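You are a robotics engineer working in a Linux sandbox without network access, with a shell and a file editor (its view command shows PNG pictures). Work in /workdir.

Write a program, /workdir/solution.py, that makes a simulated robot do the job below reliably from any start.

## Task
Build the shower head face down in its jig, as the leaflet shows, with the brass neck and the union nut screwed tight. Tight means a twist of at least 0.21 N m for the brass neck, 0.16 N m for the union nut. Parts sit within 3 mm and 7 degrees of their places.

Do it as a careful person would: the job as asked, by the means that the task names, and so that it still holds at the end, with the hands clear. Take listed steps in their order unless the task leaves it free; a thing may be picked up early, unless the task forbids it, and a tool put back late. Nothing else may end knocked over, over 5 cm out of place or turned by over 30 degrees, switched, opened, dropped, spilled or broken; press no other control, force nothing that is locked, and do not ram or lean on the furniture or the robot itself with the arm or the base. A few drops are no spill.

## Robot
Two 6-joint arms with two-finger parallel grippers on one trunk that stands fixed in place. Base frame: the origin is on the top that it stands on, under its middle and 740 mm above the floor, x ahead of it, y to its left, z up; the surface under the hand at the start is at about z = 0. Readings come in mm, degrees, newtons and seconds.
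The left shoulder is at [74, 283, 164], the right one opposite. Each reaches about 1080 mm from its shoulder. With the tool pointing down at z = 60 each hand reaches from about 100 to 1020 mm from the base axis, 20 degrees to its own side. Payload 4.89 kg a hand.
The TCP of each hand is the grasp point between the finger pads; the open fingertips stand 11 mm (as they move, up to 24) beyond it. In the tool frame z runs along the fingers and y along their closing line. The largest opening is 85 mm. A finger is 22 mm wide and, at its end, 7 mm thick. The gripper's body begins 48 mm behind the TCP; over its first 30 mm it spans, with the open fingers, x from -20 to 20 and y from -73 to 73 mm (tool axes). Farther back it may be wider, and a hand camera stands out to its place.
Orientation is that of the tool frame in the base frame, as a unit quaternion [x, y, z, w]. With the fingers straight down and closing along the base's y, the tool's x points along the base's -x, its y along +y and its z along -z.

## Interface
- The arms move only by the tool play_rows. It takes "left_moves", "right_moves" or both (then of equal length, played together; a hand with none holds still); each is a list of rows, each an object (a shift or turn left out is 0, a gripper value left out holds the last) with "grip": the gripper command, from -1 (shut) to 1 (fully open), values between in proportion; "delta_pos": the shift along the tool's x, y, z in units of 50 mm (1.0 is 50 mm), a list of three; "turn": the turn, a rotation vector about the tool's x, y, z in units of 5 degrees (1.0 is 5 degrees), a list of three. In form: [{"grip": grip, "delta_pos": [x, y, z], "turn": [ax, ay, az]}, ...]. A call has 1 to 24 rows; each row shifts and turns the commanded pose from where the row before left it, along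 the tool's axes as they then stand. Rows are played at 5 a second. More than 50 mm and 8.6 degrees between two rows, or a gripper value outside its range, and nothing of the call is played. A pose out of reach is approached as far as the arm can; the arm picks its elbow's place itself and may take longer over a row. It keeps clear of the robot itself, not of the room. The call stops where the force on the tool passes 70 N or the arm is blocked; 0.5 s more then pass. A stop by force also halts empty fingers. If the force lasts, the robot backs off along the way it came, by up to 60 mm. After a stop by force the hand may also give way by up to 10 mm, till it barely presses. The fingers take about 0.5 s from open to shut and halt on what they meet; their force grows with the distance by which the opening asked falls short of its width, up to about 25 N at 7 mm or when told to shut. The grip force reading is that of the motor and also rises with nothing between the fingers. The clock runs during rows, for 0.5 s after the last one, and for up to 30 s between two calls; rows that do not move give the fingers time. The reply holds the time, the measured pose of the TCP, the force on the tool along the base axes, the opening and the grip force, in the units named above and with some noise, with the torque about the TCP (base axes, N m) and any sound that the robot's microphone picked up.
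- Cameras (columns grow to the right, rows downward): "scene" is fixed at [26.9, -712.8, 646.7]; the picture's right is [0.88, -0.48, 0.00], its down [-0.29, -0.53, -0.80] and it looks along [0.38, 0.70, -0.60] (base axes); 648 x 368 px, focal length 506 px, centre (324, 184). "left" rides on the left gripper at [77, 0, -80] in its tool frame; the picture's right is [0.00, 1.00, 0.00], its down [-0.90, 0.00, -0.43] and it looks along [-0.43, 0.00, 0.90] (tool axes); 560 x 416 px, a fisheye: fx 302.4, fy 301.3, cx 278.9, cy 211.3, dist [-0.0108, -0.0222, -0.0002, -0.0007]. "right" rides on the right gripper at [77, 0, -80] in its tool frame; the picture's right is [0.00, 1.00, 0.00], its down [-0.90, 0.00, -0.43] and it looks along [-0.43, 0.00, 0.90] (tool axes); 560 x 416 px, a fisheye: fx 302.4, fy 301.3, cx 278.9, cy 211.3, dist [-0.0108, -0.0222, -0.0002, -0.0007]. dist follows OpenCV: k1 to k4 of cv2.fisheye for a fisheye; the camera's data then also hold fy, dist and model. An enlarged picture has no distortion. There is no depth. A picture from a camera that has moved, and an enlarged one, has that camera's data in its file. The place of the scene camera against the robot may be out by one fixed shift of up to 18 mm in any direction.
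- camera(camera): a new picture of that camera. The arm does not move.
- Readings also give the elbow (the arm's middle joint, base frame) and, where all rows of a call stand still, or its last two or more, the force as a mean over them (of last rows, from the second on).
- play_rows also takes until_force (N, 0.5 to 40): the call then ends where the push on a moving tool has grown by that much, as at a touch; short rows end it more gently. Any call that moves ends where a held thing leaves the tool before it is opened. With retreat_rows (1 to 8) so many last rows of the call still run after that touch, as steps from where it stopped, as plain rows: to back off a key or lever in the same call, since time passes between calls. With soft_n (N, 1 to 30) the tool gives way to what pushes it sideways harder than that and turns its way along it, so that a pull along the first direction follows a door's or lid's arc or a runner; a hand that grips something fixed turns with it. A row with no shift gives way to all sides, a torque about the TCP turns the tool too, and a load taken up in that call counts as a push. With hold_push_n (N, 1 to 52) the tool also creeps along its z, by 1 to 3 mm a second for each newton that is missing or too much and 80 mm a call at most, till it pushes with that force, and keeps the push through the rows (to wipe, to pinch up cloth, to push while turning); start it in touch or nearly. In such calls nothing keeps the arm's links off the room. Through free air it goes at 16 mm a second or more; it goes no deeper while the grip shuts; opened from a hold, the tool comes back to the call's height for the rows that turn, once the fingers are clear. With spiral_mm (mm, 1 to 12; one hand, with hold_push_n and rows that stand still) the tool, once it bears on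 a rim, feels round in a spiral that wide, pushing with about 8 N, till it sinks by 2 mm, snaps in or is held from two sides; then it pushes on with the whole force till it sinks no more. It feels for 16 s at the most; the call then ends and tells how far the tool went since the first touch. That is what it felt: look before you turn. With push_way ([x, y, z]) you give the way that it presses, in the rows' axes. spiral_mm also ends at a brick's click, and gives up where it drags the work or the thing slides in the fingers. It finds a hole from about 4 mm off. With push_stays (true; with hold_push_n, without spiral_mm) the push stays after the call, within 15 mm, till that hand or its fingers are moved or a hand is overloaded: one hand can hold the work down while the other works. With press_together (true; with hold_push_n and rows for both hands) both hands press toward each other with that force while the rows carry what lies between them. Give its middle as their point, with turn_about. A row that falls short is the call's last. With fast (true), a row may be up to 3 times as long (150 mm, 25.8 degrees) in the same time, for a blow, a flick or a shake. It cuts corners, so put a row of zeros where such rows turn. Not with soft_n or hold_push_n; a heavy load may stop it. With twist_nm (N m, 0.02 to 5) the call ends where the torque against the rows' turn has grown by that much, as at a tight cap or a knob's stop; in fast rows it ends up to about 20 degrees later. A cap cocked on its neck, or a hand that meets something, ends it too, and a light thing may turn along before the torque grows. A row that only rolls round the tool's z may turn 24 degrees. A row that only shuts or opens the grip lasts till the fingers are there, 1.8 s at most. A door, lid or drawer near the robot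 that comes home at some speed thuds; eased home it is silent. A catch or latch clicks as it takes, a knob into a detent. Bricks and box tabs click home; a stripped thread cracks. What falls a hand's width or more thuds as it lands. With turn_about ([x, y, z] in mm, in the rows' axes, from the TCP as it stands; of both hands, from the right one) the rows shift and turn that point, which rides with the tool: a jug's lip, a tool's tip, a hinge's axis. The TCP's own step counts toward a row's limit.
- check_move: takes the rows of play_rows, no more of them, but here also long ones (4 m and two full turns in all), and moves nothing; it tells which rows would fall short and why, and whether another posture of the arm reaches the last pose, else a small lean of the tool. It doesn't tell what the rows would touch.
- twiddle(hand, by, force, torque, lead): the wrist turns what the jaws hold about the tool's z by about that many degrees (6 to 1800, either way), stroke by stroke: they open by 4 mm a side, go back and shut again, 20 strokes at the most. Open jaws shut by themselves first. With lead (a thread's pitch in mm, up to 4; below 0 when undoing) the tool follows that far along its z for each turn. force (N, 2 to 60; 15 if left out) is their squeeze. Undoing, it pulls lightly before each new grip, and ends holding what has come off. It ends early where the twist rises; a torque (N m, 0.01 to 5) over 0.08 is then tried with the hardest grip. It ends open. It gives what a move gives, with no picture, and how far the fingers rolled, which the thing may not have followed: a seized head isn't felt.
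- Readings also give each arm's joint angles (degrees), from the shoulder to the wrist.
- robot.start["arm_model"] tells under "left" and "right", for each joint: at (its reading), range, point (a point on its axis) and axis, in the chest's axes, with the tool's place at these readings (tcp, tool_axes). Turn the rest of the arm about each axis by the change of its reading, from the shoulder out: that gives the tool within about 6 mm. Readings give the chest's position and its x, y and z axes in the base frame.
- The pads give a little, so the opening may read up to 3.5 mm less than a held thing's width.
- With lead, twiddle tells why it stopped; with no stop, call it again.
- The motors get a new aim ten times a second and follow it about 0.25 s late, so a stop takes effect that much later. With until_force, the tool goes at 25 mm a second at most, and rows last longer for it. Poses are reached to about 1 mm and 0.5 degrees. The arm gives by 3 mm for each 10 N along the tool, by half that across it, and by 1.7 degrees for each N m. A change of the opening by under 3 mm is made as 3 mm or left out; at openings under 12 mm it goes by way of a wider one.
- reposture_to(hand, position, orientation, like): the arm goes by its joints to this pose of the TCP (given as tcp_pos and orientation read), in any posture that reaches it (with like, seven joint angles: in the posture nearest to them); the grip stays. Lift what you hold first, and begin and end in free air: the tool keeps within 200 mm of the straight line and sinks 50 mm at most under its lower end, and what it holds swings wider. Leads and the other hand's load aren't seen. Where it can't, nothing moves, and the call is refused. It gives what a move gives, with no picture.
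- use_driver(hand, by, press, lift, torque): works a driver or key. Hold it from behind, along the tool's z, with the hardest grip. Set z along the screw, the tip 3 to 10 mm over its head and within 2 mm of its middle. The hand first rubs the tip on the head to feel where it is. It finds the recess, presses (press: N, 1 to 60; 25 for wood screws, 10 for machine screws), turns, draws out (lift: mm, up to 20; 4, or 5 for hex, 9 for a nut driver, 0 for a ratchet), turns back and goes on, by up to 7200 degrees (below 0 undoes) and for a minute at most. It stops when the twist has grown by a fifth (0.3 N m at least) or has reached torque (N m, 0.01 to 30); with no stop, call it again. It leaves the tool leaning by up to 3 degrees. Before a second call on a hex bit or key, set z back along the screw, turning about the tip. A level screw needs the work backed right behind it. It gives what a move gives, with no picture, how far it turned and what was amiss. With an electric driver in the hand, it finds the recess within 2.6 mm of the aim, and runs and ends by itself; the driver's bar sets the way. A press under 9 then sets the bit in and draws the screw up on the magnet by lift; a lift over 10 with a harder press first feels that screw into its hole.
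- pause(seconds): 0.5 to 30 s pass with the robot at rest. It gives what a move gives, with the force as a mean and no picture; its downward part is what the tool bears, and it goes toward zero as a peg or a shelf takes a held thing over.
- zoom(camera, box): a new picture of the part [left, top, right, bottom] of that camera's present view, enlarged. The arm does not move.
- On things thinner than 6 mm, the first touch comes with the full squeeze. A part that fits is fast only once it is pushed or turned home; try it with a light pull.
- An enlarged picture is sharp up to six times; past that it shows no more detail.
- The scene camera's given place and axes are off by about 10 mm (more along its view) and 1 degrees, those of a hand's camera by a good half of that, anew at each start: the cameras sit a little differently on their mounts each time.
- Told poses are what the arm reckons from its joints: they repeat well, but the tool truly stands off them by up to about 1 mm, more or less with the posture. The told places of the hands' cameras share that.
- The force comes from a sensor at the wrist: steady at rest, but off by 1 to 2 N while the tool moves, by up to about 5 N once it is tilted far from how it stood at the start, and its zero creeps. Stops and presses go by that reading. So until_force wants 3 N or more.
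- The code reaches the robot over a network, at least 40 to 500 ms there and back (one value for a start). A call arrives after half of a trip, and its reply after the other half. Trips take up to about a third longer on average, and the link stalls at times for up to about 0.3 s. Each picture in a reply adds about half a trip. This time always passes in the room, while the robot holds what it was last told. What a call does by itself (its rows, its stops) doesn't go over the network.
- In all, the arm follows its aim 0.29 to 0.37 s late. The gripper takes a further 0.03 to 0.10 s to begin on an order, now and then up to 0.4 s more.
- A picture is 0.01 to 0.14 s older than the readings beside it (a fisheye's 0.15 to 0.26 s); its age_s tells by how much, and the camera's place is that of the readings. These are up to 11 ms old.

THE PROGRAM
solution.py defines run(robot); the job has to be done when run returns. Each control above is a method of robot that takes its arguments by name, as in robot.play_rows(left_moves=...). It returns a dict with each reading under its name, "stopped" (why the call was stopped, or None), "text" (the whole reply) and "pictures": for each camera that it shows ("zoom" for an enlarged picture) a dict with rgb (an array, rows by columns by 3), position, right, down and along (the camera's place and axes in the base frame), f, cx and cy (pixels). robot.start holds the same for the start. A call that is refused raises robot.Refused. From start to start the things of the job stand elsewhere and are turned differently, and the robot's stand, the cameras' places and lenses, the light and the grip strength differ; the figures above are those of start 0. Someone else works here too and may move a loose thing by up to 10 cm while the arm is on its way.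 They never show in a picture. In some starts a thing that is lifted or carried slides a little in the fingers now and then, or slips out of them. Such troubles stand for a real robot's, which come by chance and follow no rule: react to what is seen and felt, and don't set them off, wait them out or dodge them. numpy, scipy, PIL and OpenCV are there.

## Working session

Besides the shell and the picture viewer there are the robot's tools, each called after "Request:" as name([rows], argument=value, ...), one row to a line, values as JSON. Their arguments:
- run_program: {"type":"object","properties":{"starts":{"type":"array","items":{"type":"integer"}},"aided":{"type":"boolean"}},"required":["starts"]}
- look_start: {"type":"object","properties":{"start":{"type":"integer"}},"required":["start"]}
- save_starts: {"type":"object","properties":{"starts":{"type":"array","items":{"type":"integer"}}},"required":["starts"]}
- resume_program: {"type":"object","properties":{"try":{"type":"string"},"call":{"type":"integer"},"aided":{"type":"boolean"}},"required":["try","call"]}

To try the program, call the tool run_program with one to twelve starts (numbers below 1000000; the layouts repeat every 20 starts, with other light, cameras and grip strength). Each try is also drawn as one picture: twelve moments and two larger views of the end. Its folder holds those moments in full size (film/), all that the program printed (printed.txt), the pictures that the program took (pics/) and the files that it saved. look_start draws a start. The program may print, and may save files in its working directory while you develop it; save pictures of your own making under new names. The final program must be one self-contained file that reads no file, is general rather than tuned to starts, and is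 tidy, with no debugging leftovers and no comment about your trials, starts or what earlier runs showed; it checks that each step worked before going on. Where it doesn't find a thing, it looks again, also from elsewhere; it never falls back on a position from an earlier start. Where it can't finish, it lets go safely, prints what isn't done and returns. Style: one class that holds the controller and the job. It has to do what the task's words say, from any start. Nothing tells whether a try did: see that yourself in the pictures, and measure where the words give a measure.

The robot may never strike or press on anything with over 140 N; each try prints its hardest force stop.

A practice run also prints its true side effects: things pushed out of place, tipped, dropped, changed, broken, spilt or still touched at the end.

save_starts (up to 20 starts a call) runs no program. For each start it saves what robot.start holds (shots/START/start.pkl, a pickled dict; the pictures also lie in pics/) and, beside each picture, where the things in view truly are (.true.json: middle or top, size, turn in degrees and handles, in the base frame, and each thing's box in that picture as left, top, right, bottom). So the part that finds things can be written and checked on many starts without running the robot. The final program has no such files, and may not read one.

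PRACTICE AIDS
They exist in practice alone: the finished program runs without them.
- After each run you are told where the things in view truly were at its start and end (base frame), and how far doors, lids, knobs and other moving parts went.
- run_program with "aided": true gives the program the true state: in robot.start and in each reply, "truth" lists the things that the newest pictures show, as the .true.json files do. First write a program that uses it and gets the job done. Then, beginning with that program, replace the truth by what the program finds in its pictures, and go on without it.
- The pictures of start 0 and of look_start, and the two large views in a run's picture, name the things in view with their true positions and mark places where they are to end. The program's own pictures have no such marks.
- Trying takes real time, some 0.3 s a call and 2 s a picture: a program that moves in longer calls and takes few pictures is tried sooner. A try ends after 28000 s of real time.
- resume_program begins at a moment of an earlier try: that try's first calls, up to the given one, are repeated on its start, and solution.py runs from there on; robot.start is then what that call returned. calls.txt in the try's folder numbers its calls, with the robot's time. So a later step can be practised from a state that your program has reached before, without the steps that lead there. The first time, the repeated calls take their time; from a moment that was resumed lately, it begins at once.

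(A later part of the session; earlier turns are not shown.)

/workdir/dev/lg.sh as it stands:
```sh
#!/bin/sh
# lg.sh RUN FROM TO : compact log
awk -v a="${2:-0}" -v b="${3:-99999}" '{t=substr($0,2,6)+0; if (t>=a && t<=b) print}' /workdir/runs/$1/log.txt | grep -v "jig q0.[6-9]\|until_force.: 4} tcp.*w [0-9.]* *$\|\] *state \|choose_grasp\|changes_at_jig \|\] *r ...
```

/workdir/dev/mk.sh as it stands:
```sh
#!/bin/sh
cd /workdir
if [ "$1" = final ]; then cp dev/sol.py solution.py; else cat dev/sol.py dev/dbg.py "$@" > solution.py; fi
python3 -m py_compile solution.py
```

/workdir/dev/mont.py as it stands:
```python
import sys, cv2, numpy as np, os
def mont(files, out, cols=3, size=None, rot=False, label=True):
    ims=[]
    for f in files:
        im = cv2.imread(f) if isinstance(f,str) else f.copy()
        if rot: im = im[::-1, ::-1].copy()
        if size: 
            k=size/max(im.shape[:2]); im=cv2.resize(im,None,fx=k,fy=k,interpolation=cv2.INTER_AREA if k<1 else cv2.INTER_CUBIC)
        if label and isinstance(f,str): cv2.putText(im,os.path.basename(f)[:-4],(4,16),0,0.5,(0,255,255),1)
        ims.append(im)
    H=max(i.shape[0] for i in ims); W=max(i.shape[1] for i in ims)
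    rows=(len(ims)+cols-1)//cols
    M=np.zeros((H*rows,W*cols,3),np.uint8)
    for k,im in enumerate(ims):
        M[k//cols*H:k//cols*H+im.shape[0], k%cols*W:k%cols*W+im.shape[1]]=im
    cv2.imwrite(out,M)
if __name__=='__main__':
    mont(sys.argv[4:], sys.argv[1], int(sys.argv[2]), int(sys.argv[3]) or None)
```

Request:
run_program(starts=[7,12,17,3], aided=true)

```text
start 7: the program ran to its end; ended at 1932 s after 930 calls; force stops 0; side effects: none; picture: runs/025_start7/film.png
truly, at the start (base frame, mm): spray plate middle [454.0, 138.0, 19.0], turned -137.0 degrees; nozzle mat middle [199.0, -160.0, 7.0], turned -79.0 degrees; chrome cover middle [236.0, 144.0, 11.0], turned -16.0 degrees; flow limiter middle [455.0, -49.0, 9.0], turned 145.0 degrees; swivel ball middle [169.0, -70.0, 17.0], turned 32.0 degrees; inlet strainer middle [511.0, -29.0, 10.0], turned 106.0 degrees; brass neck middle [326.0, -261.0, 12.0], turned -128.0 degrees; union nut middle [514.0, -263.0, 13.0], turned 24.0 degrees; shower head leaflet middle [662.0, -80.0, 133.0], turned -89.0 degrees
truly, at the end (base frame, mm): spray plate middle [330.0, -50.0, 31.0], turned 179.0 degrees; chrome cover middle [330.0, -51.0, 31.0], turned -2.0 degrees; flow limiter middle [330.0, -50.0, 64.0], turned -180.0 degrees; swivel ball middle [331.0, -50.0, 81.0], turned 73.0 degrees; inlet strainer middle [330.0, -50.0, 101.0], turned -46.0 degrees; brass neck middle [330.0, -50.0, 53.0], turned -151.0 degrees; union nut middle [330.0, -50.0, 70.0], turned 110.0 degrees
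The spray plate: it slipped out of the fingers.
The nozzle mat: it slipped out of the fingers.
The chrome cover: it slipped out of the fingers.
The brass neck: it slipped out of the fingers.
The flow limiter: it slipped out of the fingers.
The swivel ball: it slipped out of the fingers.
The union nut: it slipped out of the fingers.
The inlet strainer: it isn't where it was seen.
The inlet strainer: it slipped out of the fingers.
The inlet strainer: it slipped out of the fingers.
The shower head is built.

start 12: the program ran to its end; ended at 1759 s after 939 calls; force stops 0; side effects: none; picture: runs/025_start12/film.png
truly, at the start (base frame, mm): spray plate middle [140.0, -50.0, 19.0], turned -37.0 degrees; nozzle mat middle [164.0, -294.0, 7.0], turned -68.0 degrees; chrome cover middle [360.0, 218.0, 11.0], turned -66.0 degrees; flow limiter middle [402.0, 61.0, 9.0], turned 72.0 degrees; swivel ball middle [454.0, 59.0, 17.0], turned 74.0 degrees; inlet strainer middle [317.0, -331.0, 10.0], turned 165.0 degrees; brass neck middle [256.0, -240.0, 12.0], turned -95.0 degrees; union nut middle [519.0, -108.0, 13.0], turned -55.0 degrees; shower head leaflet middle [668.0, -182.0, 133.0], turned -92.0 degrees
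truly, at the end (base frame, mm): spray plate middle [330.0, -100.0, 31.0], turned 179.0 degrees; chrome cover middle [330.0, -100.0, 31.0], turned 180.0 degrees; swivel ball middle [331.0, -100.0, 81.0], turned -79.0 degrees; inlet strainer middle [330.0, -100.0, 101.0], turned 132.0 degrees; brass neck middle [330.0, -100.0, 53.0], turned -90.0 degrees; union nut middle [330.0, -100.0, 70.0], turned -10.0 degrees; shower head leaflet middle [668.0, -182.0, 133.0], turned -92.0 degrees
The spray plate: it slipped out of the fingers.
The nozzle mat: it slipped out of the fingers.
The chrome cover: it slipped out of the fingers.
The brass neck: it slipped out of the fingers.
The flow limiter: it slipped out of the fingers.
The swivel ball: it slipped out of the fingers.
The union nut: it slipped out of the fingers.
The inlet strainer: it slipped out of the fingers.
The shower head is built.

start 17: the program ran to its end; ended at 1805 s after 947 calls; force stops 0; side effects: none; picture: runs/025_start17/film.png
truly, at the start (base frame, mm): spray plate middle [359.0, 155.0, 19.0], turned -38.0 degrees; nozzle mat middle [448.0, -250.0, 7.0], turned 65.0 degrees; chrome cover middle [347.0, 357.0, 11.0], turned 11.0 degrees; flow limiter middle [496.0, 77.0, 9.0], turned 114.0 degrees; swivel ball middle [218.0, -53.0, 17.0], turned 123.0 degrees; inlet strainer middle [322.0, -215.0, 10.0], turned 117.0 degrees; brass neck middle [478.0, -92.0, 12.0], turned -20.0 degrees; union nut middle [403.0, -375.0, 13.0], turned -4.0 degrees; shower head leaflet middle [640.0, -103.0, 133.0], turned -95.0 degrees
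truly, at the end (base frame, mm): spray plate middle [330.0, -50.0, 31.0], turned -91.0 degrees; chrome cover middle [330.0, -50.0, 31.0], turned 178.0 degrees; swivel ball middle [329.0, -50.0, 81.0], turned -162.0 degrees; inlet strainer middle [330.0, -50.0, 101.0], turned 151.0 degrees; brass neck middle [330.0, -50.0, 53.0], turned 76.0 degrees; union nut middle [330.0, -50.0, 70.0], turned 59.0 degrees
The spray plate: it slipped out of the fingers.
The nozzle mat: it slipped out of the fingers.
The chrome cover: it slipped out of the fingers.
The brass neck: it slipped out of the fingers.
The flow limiter: it slipped out of the fingers.
The swivel ball: it slipped out of the fingers.
The union nut: it slipped out of the fingers.
The inlet strainer: it slipped out of the fingers.
The shower head is built.

start 3: the program ran to its end; ended at 1984 s after 643 calls; force stops 0; side effects: hk neck on the floor; picture: runs/025_start3/film.png
truly, at the start (base frame, mm): spray plate middle [407.0, 164.0, 19.0], turned -6.0 degrees; nozzle mat middle [423.0, -158.0, 7.0], turned -113.0 degrees; chrome cover middle [179.0, 123.0, 11.0], turned 16.0 degrees; flow limiter middle [232.0, -181.0, 9.0], turned 87.0 degrees; swivel ball middle [279.0, 111.0, 17.0], turned -159.0 degrees; inlet strainer middle [457.0, -264.0, 10.0], turned 77.0 degrees; brass neck middle [339.0, -318.0, 12.0], turned 153.0 degrees; union nut middle [317.0, -134.0, 13.0], turned 25.0 degrees; shower head leaflet middle [658.0, 11.0, 133.0], turned -90.0 degrees
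truly, at the end (base frame, mm): spray plate middle [331.0, 0.0, 31.0], turned -90.0 degrees; chrome cover middle [331.0, 0.0, 31.0], turned 0.0 degrees; flow limiter middle [232.0, -181.0, 9.0], turned 87.0 degrees; swivel ball middle [279.0, 111.0, 17.0], turned -159.0 degrees; inlet strainer middle [457.0, -264.0, 10.0], turned 77.0 degrees; union nut middle [317.0, -134.0, 13.0], turned 25.0 degrees
The spray plate: it slipped out of the fingers.
The nozzle mat: it slipped out of the fingers.
The chrome cover: it slipped out of the fingers.
The brass neck: it slipped out of the fingers.
Stopped, as the brass neck wasn't found. Not in place: brass neck, flow limiter, swivel ball, union nut, inlet strainer.
```

```bash
cd /workdir; for r in 7 12 17; do echo == $r; grep -h "any#\|DROP\|!!\|\] end" runs/025_start$r/log.txt | grep -v "slipped\|q0.[0-3]" | sed 's/  */ /g; s/ at\[[^]]*\]//; s/mid\[[^]]*\]//; s/TRUE \[[^]]*\]/T/' | cut -c1-60 | awk '{printf "%s | ", $0} END {print ""}' | sed 's/\[ */[/g; s/\.[0-9]\]/]/g'; done; dev/lg.sh 025_start3 560 900 150 | head -30
```

```text
== 7
[162] DROP plate on jig 0 [354.6 -21.5 0. ] | [200] any#89 plate q0.77  t2 9s T t1 | [249] any#92 plate q0.85  t0 9s T t0 | [332] DROP mat table 0 [199.4 -160. 0. ] | [346] any#102 mat q0.89  t0 9s T t0 | [444] DROP cover table 0 [236.7 144.2 0. ] | [457] any#115 cover q0.88  t0 4s T t0 | [565] DROP neck on jig 60 [347.6 -12.8 0. ] | [639] any#131 neck q0.62  t2 12s T t0 | [868] DROP limiter table 60 [453.5 -48.7 0. ] | [924] any#148 limiter q0.78  t91 12s T t90 | [990] any#153 limiter q0.75  t0 13s T t0 | [1074] DROP ball table 60 [169. -70.5 0. ] | [1096] any#163 ball q0.55  t95 14s T t95 | [1187] any#170 ball q0.74  t0 13s T t0 | [1275] DROP nut on jig 60 [388.9 -47.8 0. ] | [1306] any#180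 nut q0.83  t1 7s T t0 | [1508] !! it isn't where it was seen | [1525] any#196 strainer q0.69  t111 9s T t112 | [1583] any#201 strainer q0.67  t112 13s T t112 | [1645] any#203 strainer q0.76  t1 13s T t0 | [1679] DROP strainer on jig 50 [321.8 -89.4 0. ] | [1710] any#206 strainer q0.86  t61 13s T t61 | [1792] any#211 strainer q0.70  t111 14s T t112 | [1862] any#216 strainer q0.78  t0 14s T t0 | [1932] end real 1982s cpu 247s pics 227 | 
== 12
[139] DROP plate on jig 0 [332.6 -127.6 0. ] | [162] any#73 plate q0.76  t0 9s T t0 | [206] any#76 plate q0.78  t0 8s T t0 | [300] any#86 mat q0.85  t0 7s T t0 | [331] DROP mat on jig 0 [359.5 -77.8 0. ] | [353] any#92 mat q0.84  t29 8s T t29 | [399] any#95 mat q0.88  t0 8s T t0 | [493] DROP cover on jig 0 [365.3 -100.8 0. ] | [549] any#112 cover q0.75  t23 5s T t23 | [593] any#115 cover q0.85  t0 4s T t0 | [689] any#128 neck q0.67  t1 12s T t0 | [718] DROP neck table 0 [363.6 -256.1 0. ] | [745] any#131 neck q0.70  t1 12s T t0 | [951] DROP limiter table 0 [401.1 60.8 0. ] | [967] any#148 limiter q0.72  t91 12s T t90 | [1027] any#153 limiter q0.78  t0 12s T t0 | [1097] DROP ball on jig 30 [349.1 -83.9 0. ] | [1203] any#169 ball q0.49  t98 10s T t95 | [1203] any#170 nut q0.46  t62 7s T t0 | [1203] any#171 strainer q0.50  t109 9s T t0 | [1270] any#176 ball q0.58  t94 13s T t95 | [1328] any#178 ball q0.69  t0 9s T t0 | [1397] DROP nut on jig 60 [296.1 -57.8 0. ] | [1434] any#188 nut q0.89  t1 10s T t0 | [1642] DROP strainer on jig 30 [288.8 -103.6 0. ] | [1691] any#205 strainer q0.79  t0 9s T t0 | [1758] end real 1889s cpu 243s pics 231 | 
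== 17
[121] DROP plate on jig 0 [347.4 -25.1 0. ] | [152] any#49 plate q0.69  t2 10s T t1 | [152] any#50 mat q0.54  t2 8s T t0 | [152] any#51 cover q0.41  t2 4s T t0 | [211] any#54 plate q0.80  t0 9s T t0 | [287] DROP mat on jig 0 [295. -27.1 0. ] | [300] any#64 mat q0.84  t28 9s T t28 | [342] any#67 mat q0.87  t0 7s T t0 | [430] DROP cover on jig 0 [356. -56. 0.] | [486] any#84 cover q0.83  t14 5s T t14 | [532] any#87 cover q0.87  t0 4s T t0 | [618] DROP neck table 50 [476.4 -91.7 0. ] | [645] any#100 neck q0.60  t1 12s T t0 | [846] DROP limiter on jig 60 [369. -13.3 0. ] | [884] any#117 limiter q0.56  t179 12s T t180 | [884] any#120 strainer q0.40  t11 13s T t0 | [961] any#125 limiter q0.80  t91 11s T t90 | [1011] any#127 limiter q0.69  t1 12s T t0 | [1079] DROP ball on jig 60 [330.9 -9. 0. ] | [1163] any#143 ball q0.55  t96 14s T t95 | [1238] any#150 ball q0.52  t95 13s T t95 | [1288] any#152 ball q0.71  t0 13s T t0 | [1367] DROP nut table 60 [402.3 -375.7 0. ] | [1385] any#162 nut q0.58  t179 7s T t180 | [1454] any#168 nut q0.44  t88 7s T t90 | [1473] any#169 nut q0.52  t90 7s T t90 | [1527] any#172 nut q0.90  t0 7s T t0 | [1708] DROP strainer table 0 [322.6 -215.4 0. ] | [1732] any#186 strainer q0.73  t0 14s T t0 | [1804] end real 2052s cpu 348s pics 223 | 
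[578.9] any#91 neck q0.08 mid[87.7 -5.3 17.9] t76 at[102. -2. 8.] 9s TRUE [-72, 1950, -724] t90
[578.9] any#92 limiter q0.09 mid[84.3 8.6 7.9] t122 at[102. -2. 8.] 8s TRUE [232, -181, 9] t0
[578.9] any#93 ball q0.10 mid[89.7 1.2 16. ] t75 at[102. -2. 8.] 10s TRUE [279, 111, 17] t0
[578.9] any#94 nut q0.11 mid[83.8 -8.2 24.5] t75 at[102. -2. 8.] 7s TRUE [317, -134, 13] t0
[578.9] any#95 strainer q0.07 mid[88.1 10.9 9.8] t119 at[102. -2. 8.] 9s TRUE [457, -264, 10] t0
[642.4] any#96 neck q0.16 mid[69. 328.4 18.4] t74 at[50. 320. 8.] 9s TRUE [-72, 1950, -724] t90
[642.4] any#97 limiter q0.18 mid[56.1 334.3 7.2] t72 at[50. 320. 8.] 8s TRUE [232, -181, 9] t0
[642.4] any#98 ball q0.15 mid[49.5 323.1 17.5] t71 at[50. 320. 8.] 10s TRUE [279, 111, 17] t0
[642.4] any#99 nut q0.15 mid[68.2 325.9 22.7] t74 at[50. 320. 8.] 7s TRUE [317, -134, 13] t0
[642.4] any#100 strainer q0.13 mid[53.2 333.1 6.8] t71 at[50. 320. 8.] 9s TRUE [457, -264, 10] t0
[695.9] any#101 neck q0.28 mid[30.7 -27.3 26.8] t101 at[50. -44. 8.] 9s TRUE [-72, 1950, -724] t90
[695.9] any#102 limiter q0.29 mid[33.4 -29.8 9.8] t76 at[50. -44. 8.] 9s TRUE [232, -181, 9] t0
[695.9] any#103 ball q0.27 mid[32.3 -29. 15. ] t103 at[50. -44. 8.] 10s TRUE [279, 111, 17] t0
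[695.9] any#104 nut q0.28 mid[29.9 -27.2 23. ] t77 at[50. -44. 8.] 7s TRUE [317, -134, 13] t0
[695.9] any#105 strainer q0.28 mid[33.6 -34.1 8.6] t80 at[50. -44. 8.] 9s TRUE [457, -264, 10] t0
[762.2] any#106 neck q0.17 mid[136.5 372. 16.3] t75 at[142. 376. 8.] 9s TRUE [-72, 1950, -724] t90
[762.2] any#107 limiter q0.19 mid[138.5 391.5 7.8] t151 at[142. 376. 8.] 8s TRUE [232, -181, 9] t0
[762.2] any#108 ball q0.21 mid[125.2 362.8 17.7] t73 at[142. 376. 8.] 10s TRUE [279, 111, 17] t0
[762.2] any#109 nut q0.20 mid[122.4 364.7 19. ] t75 at[142. 376. 8.] 7s TRUE [317, -134, 13] t0
[762.2] any#110 strainer q0.16 mid[144.8 396.9 9. ] t98 at[142. 376. 8.] 9s TRUE [457, -264, 10] t0
[812.6] any#111 neck q0.12 mid[91.9 6.9 17.3] t67 at[108. 10. 8.] 9s TRUE [-72, 1950, -724] t90
[812.6] any#112 limiter q0.11 mid[90.3 9.8 7.4] t106 at[108. 10. 8.] 9s TRUE [232, -181, 9] t0
[812.6] any#113 ball q0.11 mid[91.3 4.2 14.2] t71 at[108. 10. 8.] 10s TRUE [279, 111, 17] t0
[812.6] any#114 nut q0.14 mid[89.4 9. 22. ] t107 at[108. 10. 8.] 7s TRUE [317, -134, 13] t0
[812.6] any#115 strainer q0.09 mid[89.2 17.9 9.1] t76 at[108. 10. 8.] 9s TRUE [457, -264, 10] t0
[853.5] any#116 neck q0.25 mid[298.2 108.3 49.3] t112 at[302. 122. 8.] 12s TRUE [-72, 1950, -724] t90
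[853.5] any#117 limiter q0.26 mid[282.5 107.3 34.3] t125 at[302. 122. 8.] 12s TRUE [232, -181, 9] t0
[853.5] any#118 ball q0.24 mid[282.9 108.5 50.5] t114 at[302. 122. 8.] 13s TRUE [279, 111, 17] t0
[853.5] any#119 nut q0.28 mid[304. 104.3 50.7] t114 at[302. 122. 8.] 9s TRUE [317, -134, 13] t0
[853.5] any#120 strainer q0.20 mid[282. 111.3 36.3] t45 at[302. 122. 8.] 12s TRUE [457, -264, 10] t0
```

```bash
cd /workdir && dev/mk.sh
```

```text
(no output)
```

Request:
run_program(starts=[23,25,28,30,31,33,34,35,36,39], aided=true)

```text
start 23: the program ran to its end; ended at 96 s after 64 calls; force stops 0; side effects: none; picture: runs/026_start23/film.png
truly, at the start (base frame, mm): spray plate middle [407.0, 164.0, 19.0], turned -6.0 degrees; nozzle mat middle [423.0, -158.0, 7.0], turned -113.0 degrees; chrome cover middle [179.0, 123.0, 11.0], turned 16.0 degrees; flow limiter middle [232.0, -181.0, 9.0], turned 87.0 degrees; swivel ball middle [279.0, 111.0, 17.0], turned -159.0 degrees; inlet strainer middle [457.0, -264.0, 10.0], turned 77.0 degrees; brass neck middle [339.0, -318.0, 12.0], turned 153.0 degrees; union nut middle [317.0, -134.0, 13.0], turned 25.0 degrees; shower head leaflet middle [658.0, 11.0, 133.0], turned -90.0 degrees
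truly, at the end (base frame, mm): spray plate middle [407.0, 164.0, 19.0], turned -6.0 degrees; nozzle mat middle [423.0, -158.0, 7.0], turned -113.0 degrees; chrome cover middle [179.0, 123.0, 11.0], turned 16.0 degrees; flow limiter middle [232.0, -181.0, 9.0], turned 87.0 degrees; swivel ball middle [279.0, 111.0, 17.0], turned -159.0 degrees; inlet strainer middle [457.0, -264.0, 10.0], turned 77.0 degrees; brass neck middle [339.0, -318.0, 12.0], turned 153.0 degrees; union nut middle [317.0, -134.0, 13.0], turned 25.0 degrees
Stopped, as the jig wasn't seen. Not in place: spray plate, nozzle mat, chrome cover, brass neck, flow limiter, swivel ball, union nut, inlet strainer.

start 25: the program ran to its end; ended at 833 s after 442 calls; force stops 0; side effects: none; picture: runs/026_start25/film.png
truly, at the start (base frame, mm): spray plate middle [154.0, 137.0, 19.0], turned 99.0 degrees; nozzle mat middle [268.0, -244.0, 7.0], turned 64.0 degrees; chrome cover middle [215.0, 382.0, 11.0], turned 69.0 degrees; flow limiter middle [463.0, -110.0, 9.0], turned -138.0 degrees; swivel ball middle [255.0, -142.0, 17.0], turned 37.0 degrees; inlet strainer middle [390.0, -129.0, 10.0], turned -41.0 degrees; brass neck middle [386.0, 102.0, 12.0], turned -77.0 degrees; union nut middle [267.0, -377.0, 13.0], turned 124.0 degrees; shower head leaflet middle [603.0, -34.0, 133.0], turned -86.0 degrees
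truly, at the end (base frame, mm): spray plate middle [280.0, 0.0, 31.0], turned 89.0 degrees; chrome cover middle [280.0, -1.0, 31.0], turned -1.0 degrees; flow limiter middle [280.0, 0.0, 64.0], turned -110.0 degrees; swivel ball middle [280.0, 0.0, 81.0], turned 65.0 degrees; inlet strainer middle [280.0, 0.0, 101.0], turned -13.0 degrees; brass neck middle [280.0, 0.0, 53.0], turned -116.0 degrees; union nut middle [280.0, 0.0, 70.0], turned -154.0 degrees
The shower head is built.

start 28: the program ran to its end; ended at 885 s after 467 calls; force stops 0; side effects: none; picture: runs/026_start28/film.png
truly, at the start (base frame, mm): spray plate middle [258.0, 115.0, 19.0], turned 16.0 degrees; nozzle mat middle [411.0, -29.0, 7.0], turned -72.0 degrees; chrome cover middle [135.0, 261.0, 11.0], turned 74.0 degrees; flow limiter middle [420.0, -193.0, 9.0], turned -150.0 degrees; swivel ball middle [474.0, -182.0, 17.0], turned -107.0 degrees; inlet strainer middle [325.0, -287.0, 10.0], turned -168.0 degrees; brass neck middle [254.0, -452.0, 12.0], turned -168.0 degrees; union nut middle [146.0, -116.0, 13.0], turned -150.0 degrees; shower head leaflet middle [616.0, -40.0, 133.0], turned -88.0 degrees
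truly, at the end (base frame, mm): spray plate middle [280.0, -100.0, 31.0], turned -1.0 degrees; chrome cover middle [280.0, -100.0, 31.0], turned 89.0 degrees; flow limiter middle [280.0, -100.0, 64.0], turned -127.0 degrees; swivel ball middle [280.0, -100.0, 81.0], turned -85.0 degrees; inlet strainer middle [280.0, -99.0, 101.0], turned -139.0 degrees; brass neck middle [280.0, -100.0, 53.0], turned -105.0 degrees; union nut middle [280.0, -100.0, 70.0], turned -147.0 degrees
The brass neck: it isn't where it was seen.
The shower head is built.

start 30: the program ran to its end; ended at 1047 s after 555 calls; force stops 0; side effects: none; picture: runs/026_start30/film.png
truly, at the start (base frame, mm): spray plate middle [193.0, 173.0, 19.0], turned -91.0 degrees; nozzle mat middle [429.0, -326.0, 7.0], turned 110.0 degrees; chrome cover middle [332.0, 289.0, 11.0], turned 35.0 degrees; swivel ball middle [358.0, 32.0, 17.0], turned -16.0 degrees; inlet strainer middle [472.0, -141.0, 10.0], turned -96.0 degrees; brass neck middle [219.0, -87.0, 12.0], turned 179.0 degrees; union nut middle [237.0, -403.0, 13.0], turned -48.0 degrees; shower head leaflet middle [664.0, -2.0, 133.0], turned -88.0 degrees
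truly, at the end (base frame, mm): spray plate middle [330.0, -100.0, 31.0], turned -91.0 degrees; chrome cover middle [330.0, -100.0, 31.0], turned -1.0 degrees; swivel ball middle [329.0, -100.0, 81.0], turned -54.0 degrees; inlet strainer middle [330.0, -100.0, 101.0], turned -51.0 degrees; brass neck middle [330.0, -100.0, 53.0], turned 164.0 degrees; union nut middle [330.0, -100.0, 70.0], turned 10.0 degrees
The flow limiter: it slipped out of the fingers.
The inlet strainer: the fingers didn't close on it.
The shower head is built.

start 31: the program ran to its end; ended at 869 s after 507 calls; force stops 0; side effects: none; picture: runs/026_start31/film.png
truly, at the start (base frame, mm): spray plate middle [286.0, 135.0, 19.0], turned -141.0 degrees; nozzle mat middle [160.0, -8.0, 7.0], turned 102.0 degrees; chrome cover middle [326.0, 298.0, 11.0], turned 141.0 degrees; flow limiter middle [461.0, -273.0, 9.0], turned 136.0 degrees; swivel ball middle [476.0, -32.0, 17.0], turned 149.0 degrees; inlet strainer middle [255.0, -280.0, 10.0], turned -42.0 degrees; brass neck middle [315.0, -497.0, 12.0], turned 21.0 degrees; union nut middle [476.0, -348.0, 13.0], turned 72.0 degrees; shower head leaflet middle [660.0, -59.0, 133.0], turned -91.0 degrees
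truly, at the end (base frame, mm): spray plate middle [330.0, -50.0, 31.0], turned 179.0 degrees; chrome cover middle [330.0, -50.0, 31.0], turned 89.0 degrees; flow limiter middle [330.0, -50.0, 64.0], turned 160.0 degrees; swivel ball middle [331.0, -51.0, 81.0], turned 144.0 degrees; inlet strainer middle [331.0, -50.0, 101.0], turned -43.0 degrees; brass neck middle [330.0, -50.0, 53.0], turned 115.0 degrees; union nut middle [330.0, -50.0, 70.0], turned 126.0 degrees
The flow limiter: it isn't where it was seen.
The shower head is built.

start 33: the program ran to its end; ended at 989 s after 461 calls; force stops 0; side effects: none; picture: runs/026_start33/film.png
truly, at the start (base frame, mm): spray plate middle [332.0, 178.0, 19.0], turned 62.0 degrees; nozzle mat middle [198.0, -307.0, 7.0], turned -121.0 degrees; chrome cover middle [345.0, 420.0, 11.0], turned -13.0 degrees; flow limiter middle [296.0, -156.0, 9.0], turned -98.0 degrees; swivel ball middle [142.0, 206.0, 17.0], turned 166.0 degrees; inlet strainer middle [465.0, -11.0, 10.0], turned 17.0 degrees; brass neck middle [500.0, -302.0, 12.0], turned 131.0 degrees; union nut middle [356.0, -337.0, 13.0], turned -45.0 degrees; shower head leaflet middle [626.0, -7.0, 133.0], turned -86.0 degrees
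truly, at the end (base frame, mm): spray plate middle [330.0, 0.0, 31.0], turned 89.0 degrees; chrome cover middle [330.0, 0.0, 31.0], turned -92.0 degrees; swivel ball middle [330.0, 1.0, 81.0], turned 161.0 degrees; inlet strainer middle [330.0, 0.0, 101.0], turned 18.0 degrees; brass neck middle [330.0, 0.0, 53.0], turned 150.0 degrees; union nut middle [330.0, 0.0, 70.0], turned 11.0 degrees
The shower head is built.

start 34: the program ran to its end; ended at 836 s after 462 calls; force stops 0; side effects: none; picture: runs/026_start34/film.png
truly, at the start (base frame, mm): spray plate middle [140.0, 32.0, 19.0], turned -83.0 degrees; nozzle mat middle [305.0, -178.0, 7.0], turned 86.0 degrees; chrome cover middle [396.0, 214.0, 11.0], turned -79.0 degrees; flow limiter middle [450.0, -13.0, 9.0], turned -129.0 degrees; swivel ball middle [453.0, 101.0, 17.0], turned -174.0 degrees; inlet strainer middle [285.0, -335.0, 10.0], turned -87.0 degrees; brass neck middle [175.0, -177.0, 12.0], turned -38.0 degrees; union nut middle [380.0, -324.0, 13.0], turned 137.0 degrees; shower head leaflet middle [667.0, -19.0, 133.0], turned -90.0 degrees
truly, at the end (base frame, mm): spray plate middle [330.0, 0.0, 31.0], turned -1.0 degrees; chrome cover middle [330.0, 0.0, 31.0], turned -89.0 degrees; swivel ball middle [330.0, 0.0, 81.0], turned 180.0 degrees; inlet strainer middle [330.0, 0.0, 101.0], turned -72.0 degrees; brass neck middle [330.0, 0.0, 53.0], turned -57.0 degrees; union nut middle [330.0, 0.0, 70.0], turned -168.0 degrees
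The inlet strainer: it slipped out of the fingers.
The shower head is built.

start 35: the program ran to its end; ended at 841 s after 446 calls; force stops 0; side effects: none; picture: runs/026_start35/film.png
truly, at the start (base frame, mm): spray plate middle [137.0, 14.0, 19.0], turned 170.0 degrees; nozzle mat middle [146.0, -191.0, 7.0], turned -54.0 degrees; chrome cover middle [480.0, 303.0, 11.0], turned -69.0 degrees; flow limiter middle [443.0, -305.0, 9.0], turned 153.0 degrees; swivel ball middle [503.0, -291.0, 17.0], turned 56.0 degrees; inlet strainer middle [387.0, -413.0, 10.0], turned 41.0 degrees; brass neck middle [161.0, -87.0, 12.0], turned -121.0 degrees; union nut middle [268.0, -448.0, 13.0], turned 57.0 degrees; shower head leaflet middle [663.0, -43.0, 133.0], turned -90.0 degrees
truly, at the end (base frame, mm): spray plate middle [330.0, -100.0, 31.0], turned -91.0 degrees; chrome cover middle [331.0, -100.0, 31.0], turned -91.0 degrees; flow limiter middle [330.0, -100.0, 64.0], turned 177.0 degrees; swivel ball middle [330.0, -100.0, 81.0], turned 80.0 degrees; inlet strainer middle [330.0, -99.0, 101.0], turned 101.0 degrees; brass neck middle [330.0, -100.0, 53.0], turned -163.0 degrees; union nut middle [330.0, -100.0, 70.0], turned 147.0 degrees
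The shower head is built.

start 36: the program ran to its end; ended at 736 s after 422 calls; force stops 0; side effects: none; picture: runs/026_start36/film.png
truly, at the start (base frame, mm): spray plate middle [213.0, 89.0, 19.0], turned 72.0 degrees; nozzle mat middle [254.0, -357.0, 7.0], turned 44.0 degrees; chrome cover middle [369.0, 164.0, 11.0], turned -166.0 degrees; flow limiter middle [455.0, -225.0, 9.0], turned -123.0 degrees; swivel ball middle [443.0, -53.0, 17.0], turned -82.0 degrees; inlet strainer middle [222.0, -231.0, 10.0], turned 67.0 degrees; brass neck middle [395.0, -301.0, 12.0], turned -17.0 degrees; union nut middle [212.0, -65.0, 13.0], turned -40.0 degrees; shower head leaflet middle [632.0, -20.0, 133.0], turned -83.0 degrees
truly, at the end (base frame, mm): spray plate middle [330.0, -50.0, 31.0], turned 89.0 degrees; chrome cover middle [330.0, -50.0, 31.0], turned 179.0 degrees; flow limiter middle [330.0, -50.0, 64.0], turned -98.0 degrees; swivel ball middle [330.0, -50.0, 81.0], turned -88.0 degrees; inlet strainer middle [330.0, -50.0, 101.0], turned 97.0 degrees; brass neck middle [330.0, -50.0, 53.0], turned 0.0 degrees; union nut middle [330.0, -50.0, 70.0], turned -45.0 degrees
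The shower head is built.

start 39: the program ran to its end; ended at 719 s after 445 calls; force stops 0; side effects: none; picture: runs/026_start39/film.png
truly, at the start (base frame, mm): spray plate middle [146.0, -117.0, 19.0], turned -106.0 degrees; nozzle mat middle [348.0, -264.0, 7.0], turned -46.0 degrees; chrome cover middle [293.0, 270.0, 11.0], turned -76.0 degrees; flow limiter middle [217.0, -239.0, 9.0], turned -6.0 degrees; swivel ball middle [474.0, -173.0, 17.0], turned 127.0 degrees; inlet strainer middle [327.0, -533.0, 10.0], turned 108.0 degrees; brass neck middle [444.0, -270.0, 12.0], turned 0.0 degrees; union nut middle [485.0, -422.0, 13.0], turned 103.0 degrees; shower head leaflet middle [656.0, -79.0, 133.0], turned -93.0 degrees
truly, at the end (base frame, mm): spray plate middle [330.0, -100.0, 31.0], turned 179.0 degrees; chrome cover middle [330.0, -100.0, 31.0], turned -91.0 degrees; swivel ball middle [329.0, -100.0, 81.0], turned 156.0 degrees; inlet strainer middle [330.0, -100.0, 101.0], turned -162.0 degrees; brass neck middle [330.0, -100.0, 53.0], turned 19.0 degrees; union nut middle [330.0, -100.0, 70.0], turned 169.0 degrees
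The shower head is built.
```

```bash
cd /workdir; cut -c1-170 runs/026_start23/log.txt | head -40; for r in 28 30 31; do echo == $r; grep -B7 -A5 "!!" runs/026_start$r/log.txt | grep -v "state\|choose_grasp\|recover" | sed 's/  */ /g' | cut -c1-170; done
```

```text
[   0.0] find_furniture right
[  34.8]   -> [326.   2.   0.] h-90.0 t0.0 [704.   15.2] [1768.    0.] [    0. -1682.] [   0. 1688.]
[  34.8] calibrate right
[  43.4]   fit#0 jig q0.69 [339.7  -5.6  -7.8] h-89.9 t0.3 d [13.7 -7.6 -7.8] 
[  47.1]   fit#1 jig q0.91 [332.8  -1.6 -13.9] h-89.8 t0.6 d [  6.8  -3.6 -13.9] 
[  49.6]   fit#2 jig q0.84 [325.1  -3.2 -11.8] h-89.9 t1.8 d [ -0.9  -5.2 -11.8] 
[  53.5]   fit#3 jig q0.73 [318.7  11.3 -12.1] h-89.6 t1.7 d [ -7.3   9.3 -12.1] 
[  53.5]   -> [  0.7  -3.4 -12.9  -0.   -0.4  -0.1] [326.3  -4.1   0. ] h-90.0 t0.0
[  61.2] calibrate left
[  68.4]   fit#4 jig q0.86 [319.    9.4 -18.8] h-89.5 t1.4 d [ -7.3  13.5 -18.8] 
[  72.1]   fit#5 jig q0.85 [331.4   2.5 -19.3] h-89.5 t1.9 d [  5.1   6.6 -19.3] 
[  74.9]   fit#6 jig q0.73 [338.8 -23.  -19.2] h-89.8 t1.2 d [ 12.5 -18.9 -19.2] 
[  78.5]   fit#7 jig q0.72 [339.5  -9.6 -14.9] h-89.5 t0.6 d [ 13.2  -5.5 -14.9] 
[  78.5]   -> [ 14.4   7.3 -16.6   0.2   0.   -0.4] [331.5   1.5   0. ] h-89.2 t0.0
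[  82.9] fit#8 jig q0.55 [334.5  -2.2   0.5] h-89.1 t0.3 d [ 3.  -3.7  0.5] 
[  86.8] fit#9 jig q0.05 [329.2  -1.5  -0.5] h-89.1 t0.0 d [-2.2 -2.9 -0.5] 
[  86.8] recover left
[  96.1] end real 76s cpu 4s pics 16
== 28
[ 321.1] fit#67 cover q0.76 [279.7 -99.6 20.3] h0.5 t0.3 d [-0.1 -0.2 0. ] TRUE [280.0, -100.0, 31.0] z[20.0, 42.0] y90.0 t0
[ 321.1] take left neck
[ 338.9] -> lean20 head-15 w54.1
[ 338.9] fit#68 neck q0.24 [ 254.8 -450.3 0.1] h0.0 t0.2 d [-7.1 -1.5 0.1] TRUE [254.0, -452.0, 12.0] z[0.0, 23.0] y-168.0 t0
[ 338.9] !! it isn't where it was seen
[ 342.6] search right neck
[ 345.9] examine right neck
[ 355.1] any#69 neck q0.66 mid[ 254.2 -450.7 13.2] t2 at[ 258. -454. 8.] 6s TRUE [254.0, -452.0, 12.0] t0
== 30
[ 463.2] -> lean40 head60 w36.0
[ 463.2] fit#116 limiter q0.83 [ 109.9 -313.6 0.3] h-0.0 t0.0 d [-1.7 0.3 0.3] TRUE [111.0, -314.0, 9.0] z[0.0, 17.0] y-126.0 t0
[ 467.4] play_rows {'until_force': 4} tcp[ 116.4 -303.9 35.6] F [0.0, -1.7, 0.7] M [0.25, -0.05, -0.05] w 36.0 
[ 469.9] fit#117 limiter q0.84 [ 110.3 -313.6 20.1] h-0.0 t0.1 d [ 0.3 0.1 -0.3] TRUE [111.0, -314.0, 29.0] z[20.0, 37.0] y-126.0 t0
[ 469.9] -> w13.6 held [ 14.3 0.5 -34.9 20.8 -36. -57.9] lean40 head60
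[ 469.9] set_down right
[ 474.5] play_rows {} [ 147.8 -111.7 29.7] h-0.3 t0.4 F [0.0, -1.5, 1.1] M [0.27, -0.08, -0.04] w 0.0 stopped in row 16 (right hand): the held thing left the tool; the co
[ 474.5] !! it slipped out of the fingers
[ 477.8] search right limiter
[ 482.7] examine right limiter
[ 492.0] any#118 limiter q0.60 mid[138.9 -95.9 6.8] t180 at[140. -98. 8.] 7s TRUE [139.0, -96.0, 9.0] t180
--
[ 942.8] fit#156 nut q0.73 [ 329. -100.1 57.3] h0.2 t1.8 d [-0.6 0.5 -4.4] TRUE [330.0, -100.0, 70.0] z[57.0, 82.0] y10.0 t0
[ 942.8] take right strainer
[ 950.3] -> lean0 head15 w35.6
[ 950.3] fit#157 strainer q0.82 [ 471.2 -141. 0.2] h-0.0 t0.0 d [-0.8 -0.2 0.2] TRUE [472.0, -141.0, 10.0] z[0.0, 20.0] y-96.0 t0
[ 954.6] play_rows {'until_force': 4} tcp[ 471.4 -141.1 35. ] F [0.4, 0.1, 0.5] M [-0.02, 0.07, 0.02] w 35.6 
[ 955.8] !! the fingers didn't close on it
[ 959.6] search right strainer
[ 959.6] changes_at_jig right
[ 968.2] -> 
== 31
[ 511.0] fit#168 jig q0.90 [331. -49.1 0.2] h-0.1 t0.2 d [ 1.3 -0. 0.2] 
[ 511.0] fit#169 neck q0.67 [330.3 -49. 41.5] h0.4 t1.5 d [ 0.7 0. -5.2] TRUE [330.0, -50.0, 54.0] z[42.0, 65.0] y118.0 t0
[ 511.0] take right limiter
[ 518.6] -> lean-0 head-0 w35.6
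[ 518.6] fit#170 limiter q0.01 [ 456.6 -265.4 -0. ] h-0.0 t0.1 d [-6.2 5.2 -0. ] TRUE [536.0, -217.0, 9.0] z[0.0, 17.0] y135.0 t0
[ 518.6] !! it isn't where it was seen
[ 521.7] search right limiter
[ 524.2] examine right limiter
[ 532.8] any#171 limiter q0.74 mid[ 537.5 -215.8 7.7] t1 at[ 534. -218. 8.] 5s TRUE [536.0, -217.0, 9.0] t0
```

```bash
cd /workdir && dev/lg.sh 026_start30 955 1010 150 | head -12; tail -5 runs/026_start30/calls.txt | cut -c1-200; grep -n " 95[3-9]\.[0-9]" runs/026_start30/calls.txt | cut -c1-220; grep -h -A8 "calibrate" runs/02[156]*/log.txt | grep -- "-> \[" | sed 's/  */ /g' | cut -c9-90 | paste - - | head -30
```

```text
[955.8] !! the fingers didnt close on it
[959.6] search right strainer
[968.2] -> 
[980.9] any#158 strainer q0.74 mid[428.3 -198.9 9.2] t0 at[434. -202. 8.] 10s TRUE [429, -200, 10] t0
[980.9] ->
[980.9] check_top right
[999.8] fit#161 nut q0.69 [329.8 -99.9 57.2] h0.2 t1.4 d [0.2 0.6 -4.5] TRUE [330, -100, 70] z[57, 82] y10.0 t0
[999.8] take right strainer
[1006.5] -> lean-0 head15 w35.1
[1006.5] fit#162 strainer q0.81 [427.8 -198.9 0.2] h-0.0 t0.0 d [-0.5 0. 0.2] TRUE [429, -200, 10] z[0, 20] y-81.0 t0
551 1038.9 s zoom
552 1040.2 s play_rows
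553 1041.5 s play_rows
554 1041.8 s check_move
555 1046.8 s play_rows
491:491 954.6 s play_rows
492:492 955.8 s play_rows
493:493 957.3 s play_rows
494:494 959.6 s play_rows
-> [-1.9 -1.4 7.8 0.3 0.1 0.1] [329.9 -1.1 0. ] h0.2 t0.0	-> [ 1.3 -3.2 -6.9 0.2 0.1 0. ] [330.4 -0. 0. ] h0.0 t0.0
-> [-4.4 -7. -0.8 0.6 0.1 0.1] [280. -99.1 0. ] h0.7 t0.0	-> [ 2.5 -3.6 -2. -0.1 0.6 0.1] [279.9 -99.4 0. ] h0.4 t0.0
-> [ 7. -3.3 -7.2 -0. 0.1 -0. ] [180.4 50.7 0. ] h-0.0 t0.0	-> [ 5.4 3.1 4.4 -0.2 -0.1 -0.2] [179.8 51.5 0. ] h-0.3 t0.0
-> [-3.1 5.5 -0.7 0.3 0. 0.1] [330.2 0.1 0. ] h0.0 t0.0	-> [ 0.3 -0.5 -0.8 -0.1 0.2 0.1] [329.7 0.6 0. ] h-0.0 t0.0
-> [-1.3 1.4 -1.2 -0.6 -0. 0. ] [279.5 48.9 0. ] h-0.0 t0.0	-> [-6.5 5.4 -4. -0.2 0.2 0.2] [280. 49.3 0. ] h-0.3 t0.0
-> [ 0.8 -1.8 8.9 0.2 -0.2 -0.1] [329.9 -51. 0. ] h-0.1 t0.0	-> [-4.3 -0.5 2.9 -0.9 -0.3 -0.1] [330.4 -50.2 0. ] h-0.3 t0.0
-> [-3.6 0.5 -2.1 -0.1 0.5 0.3] [ 329.1 -100.5 0. ] h-0.3 t0.0	-> [-4.7 4.3 -2.9 -0.3 -0.4 -0. ] [ 329.6 -100.5 0. ] h-0.1 t0.0
-> [ -6.6 3. -17.6 0.2 -0.1 0. ] [329.5 -49.9 0. ] h0.2 t0.0	-> [ 5.4 -3.5 -7.1 0.5 -0. -0.1] [329.7 -50.7 0. ] h-0.6 t0.0
-> [-2.3 0.2 8.7 -0. -0.5 -0.1] [330.6 1.3 0. ] h0.2 t0.0	-> [ 1.1 -2.3 2.1 0.5 -0.3 -0.1] [329.7 1. 0. ] h0.1 t0.0
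-> [ 0. -3.5 -2.3 0.1 -0. -0. ] [330.1 -50.1 0. ] h-0.6 t0.0	-> [-2.3 -2. 5.9 0.1 -0.1 0. ] [330.6 -49.6 0. ] h-0.2 t0.0
-> [ 0.7 -3.4 -12.9 -0. -0.4 -0.1] [326.3 -4.1 0. ] h-90.0 t0.0	-> [ 14.4 7.3 -16.6 0.2 0. -0.4] [331.5 1.5 0. ] h-89.2 t0.0
-> [ 0.6 4. 0.4 0.3 -0.1 -0. ] [279.8 0.5 0. ] h-0.4 t0.0	-> [-3.6 2.3 -4.5 -0.3 -0.2 -0. ] [280.2 -0.1 0. ] h-0.3 t0.0
-> [ 3.4 2.7 -4.5 -0.3 0. -0.1] [280.8 -98.6 0. ] h-0.3 t0.0	-> [ 0.6 6.2 -3.8 -0.2 -0.1 -0. ] [279.9 -99.4 0. ] h0.9 t0.0
-> [-5. -3. 3.7 0.1 0.4 0.3] [329.8 -99.7 0. ] h0.5 t0.0	-> [-3.3 -0.6 1.4 0.1 -0. 0. ] [ 329.6 -100.5 0. ] h0.2 t0.0
-> [-4.3 0.5 -0.1 0. -0.2 -0. ] [331.2 -49.2 0. ] h-0.1 t0.0	-> [-1.2 5.3 1.3 -0.3 -0.2 -0.1] [329.7 -49.1 0. ] h0.4 t0.0
-> [ 0.2 0.8 1.5 0.5 0. -0. ] [330. 0.9 0. ] h0.8 t0.0	 -> [-6.5 3.5 4.6 -0.2 -0.2 0. ] [330.1 1.1 0. ] h0.4 t0.0
-> [-5. -5.5 6.2 0.2 -0.3 -0. ] [331.1 -0.6 0. ] h0.2 t0.0	-> [-1.4 5.6 1.6 -0. -0. 0.1] [330.7 0.1 0. ] h-0.0 t0.0
-> [-0.8 -0.7 -2.3 0.2 0.4 0.2] [ 330.6 -100. 0. ] h0.5 t0.0	-> [-5. 4.9 1.3 -0.1 0.4 0.2] [ 331.1 -100.2 0. ] h0.0 t0.0
-> [ 6.1 4.6 2. -0. -0.1 -0.1] [330.8 -49.7 0. ] h0.6 t0.0	-> [-5.4 -0.5 -8. 0.4 0.3 0.2] [330.8 -49.3 0. ] h0.3 t0.0
-> [ 0.6 -0.4 -0.6 0.3 -0.8 -0.3] [ 330.1 -100.7 0. ] h0.2 t0.0	-> [-1.3 -3.8 -3.9 0.3 0.1 0.1] [ 330.4 -100.3 0. ] h-0.0 t0.0
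```

```bash
cd /workdir && python3 dev/ft.py 5 340 026_start23 0 1 2 3 4 5 6 7 8 9
```

```text
(no output)
```

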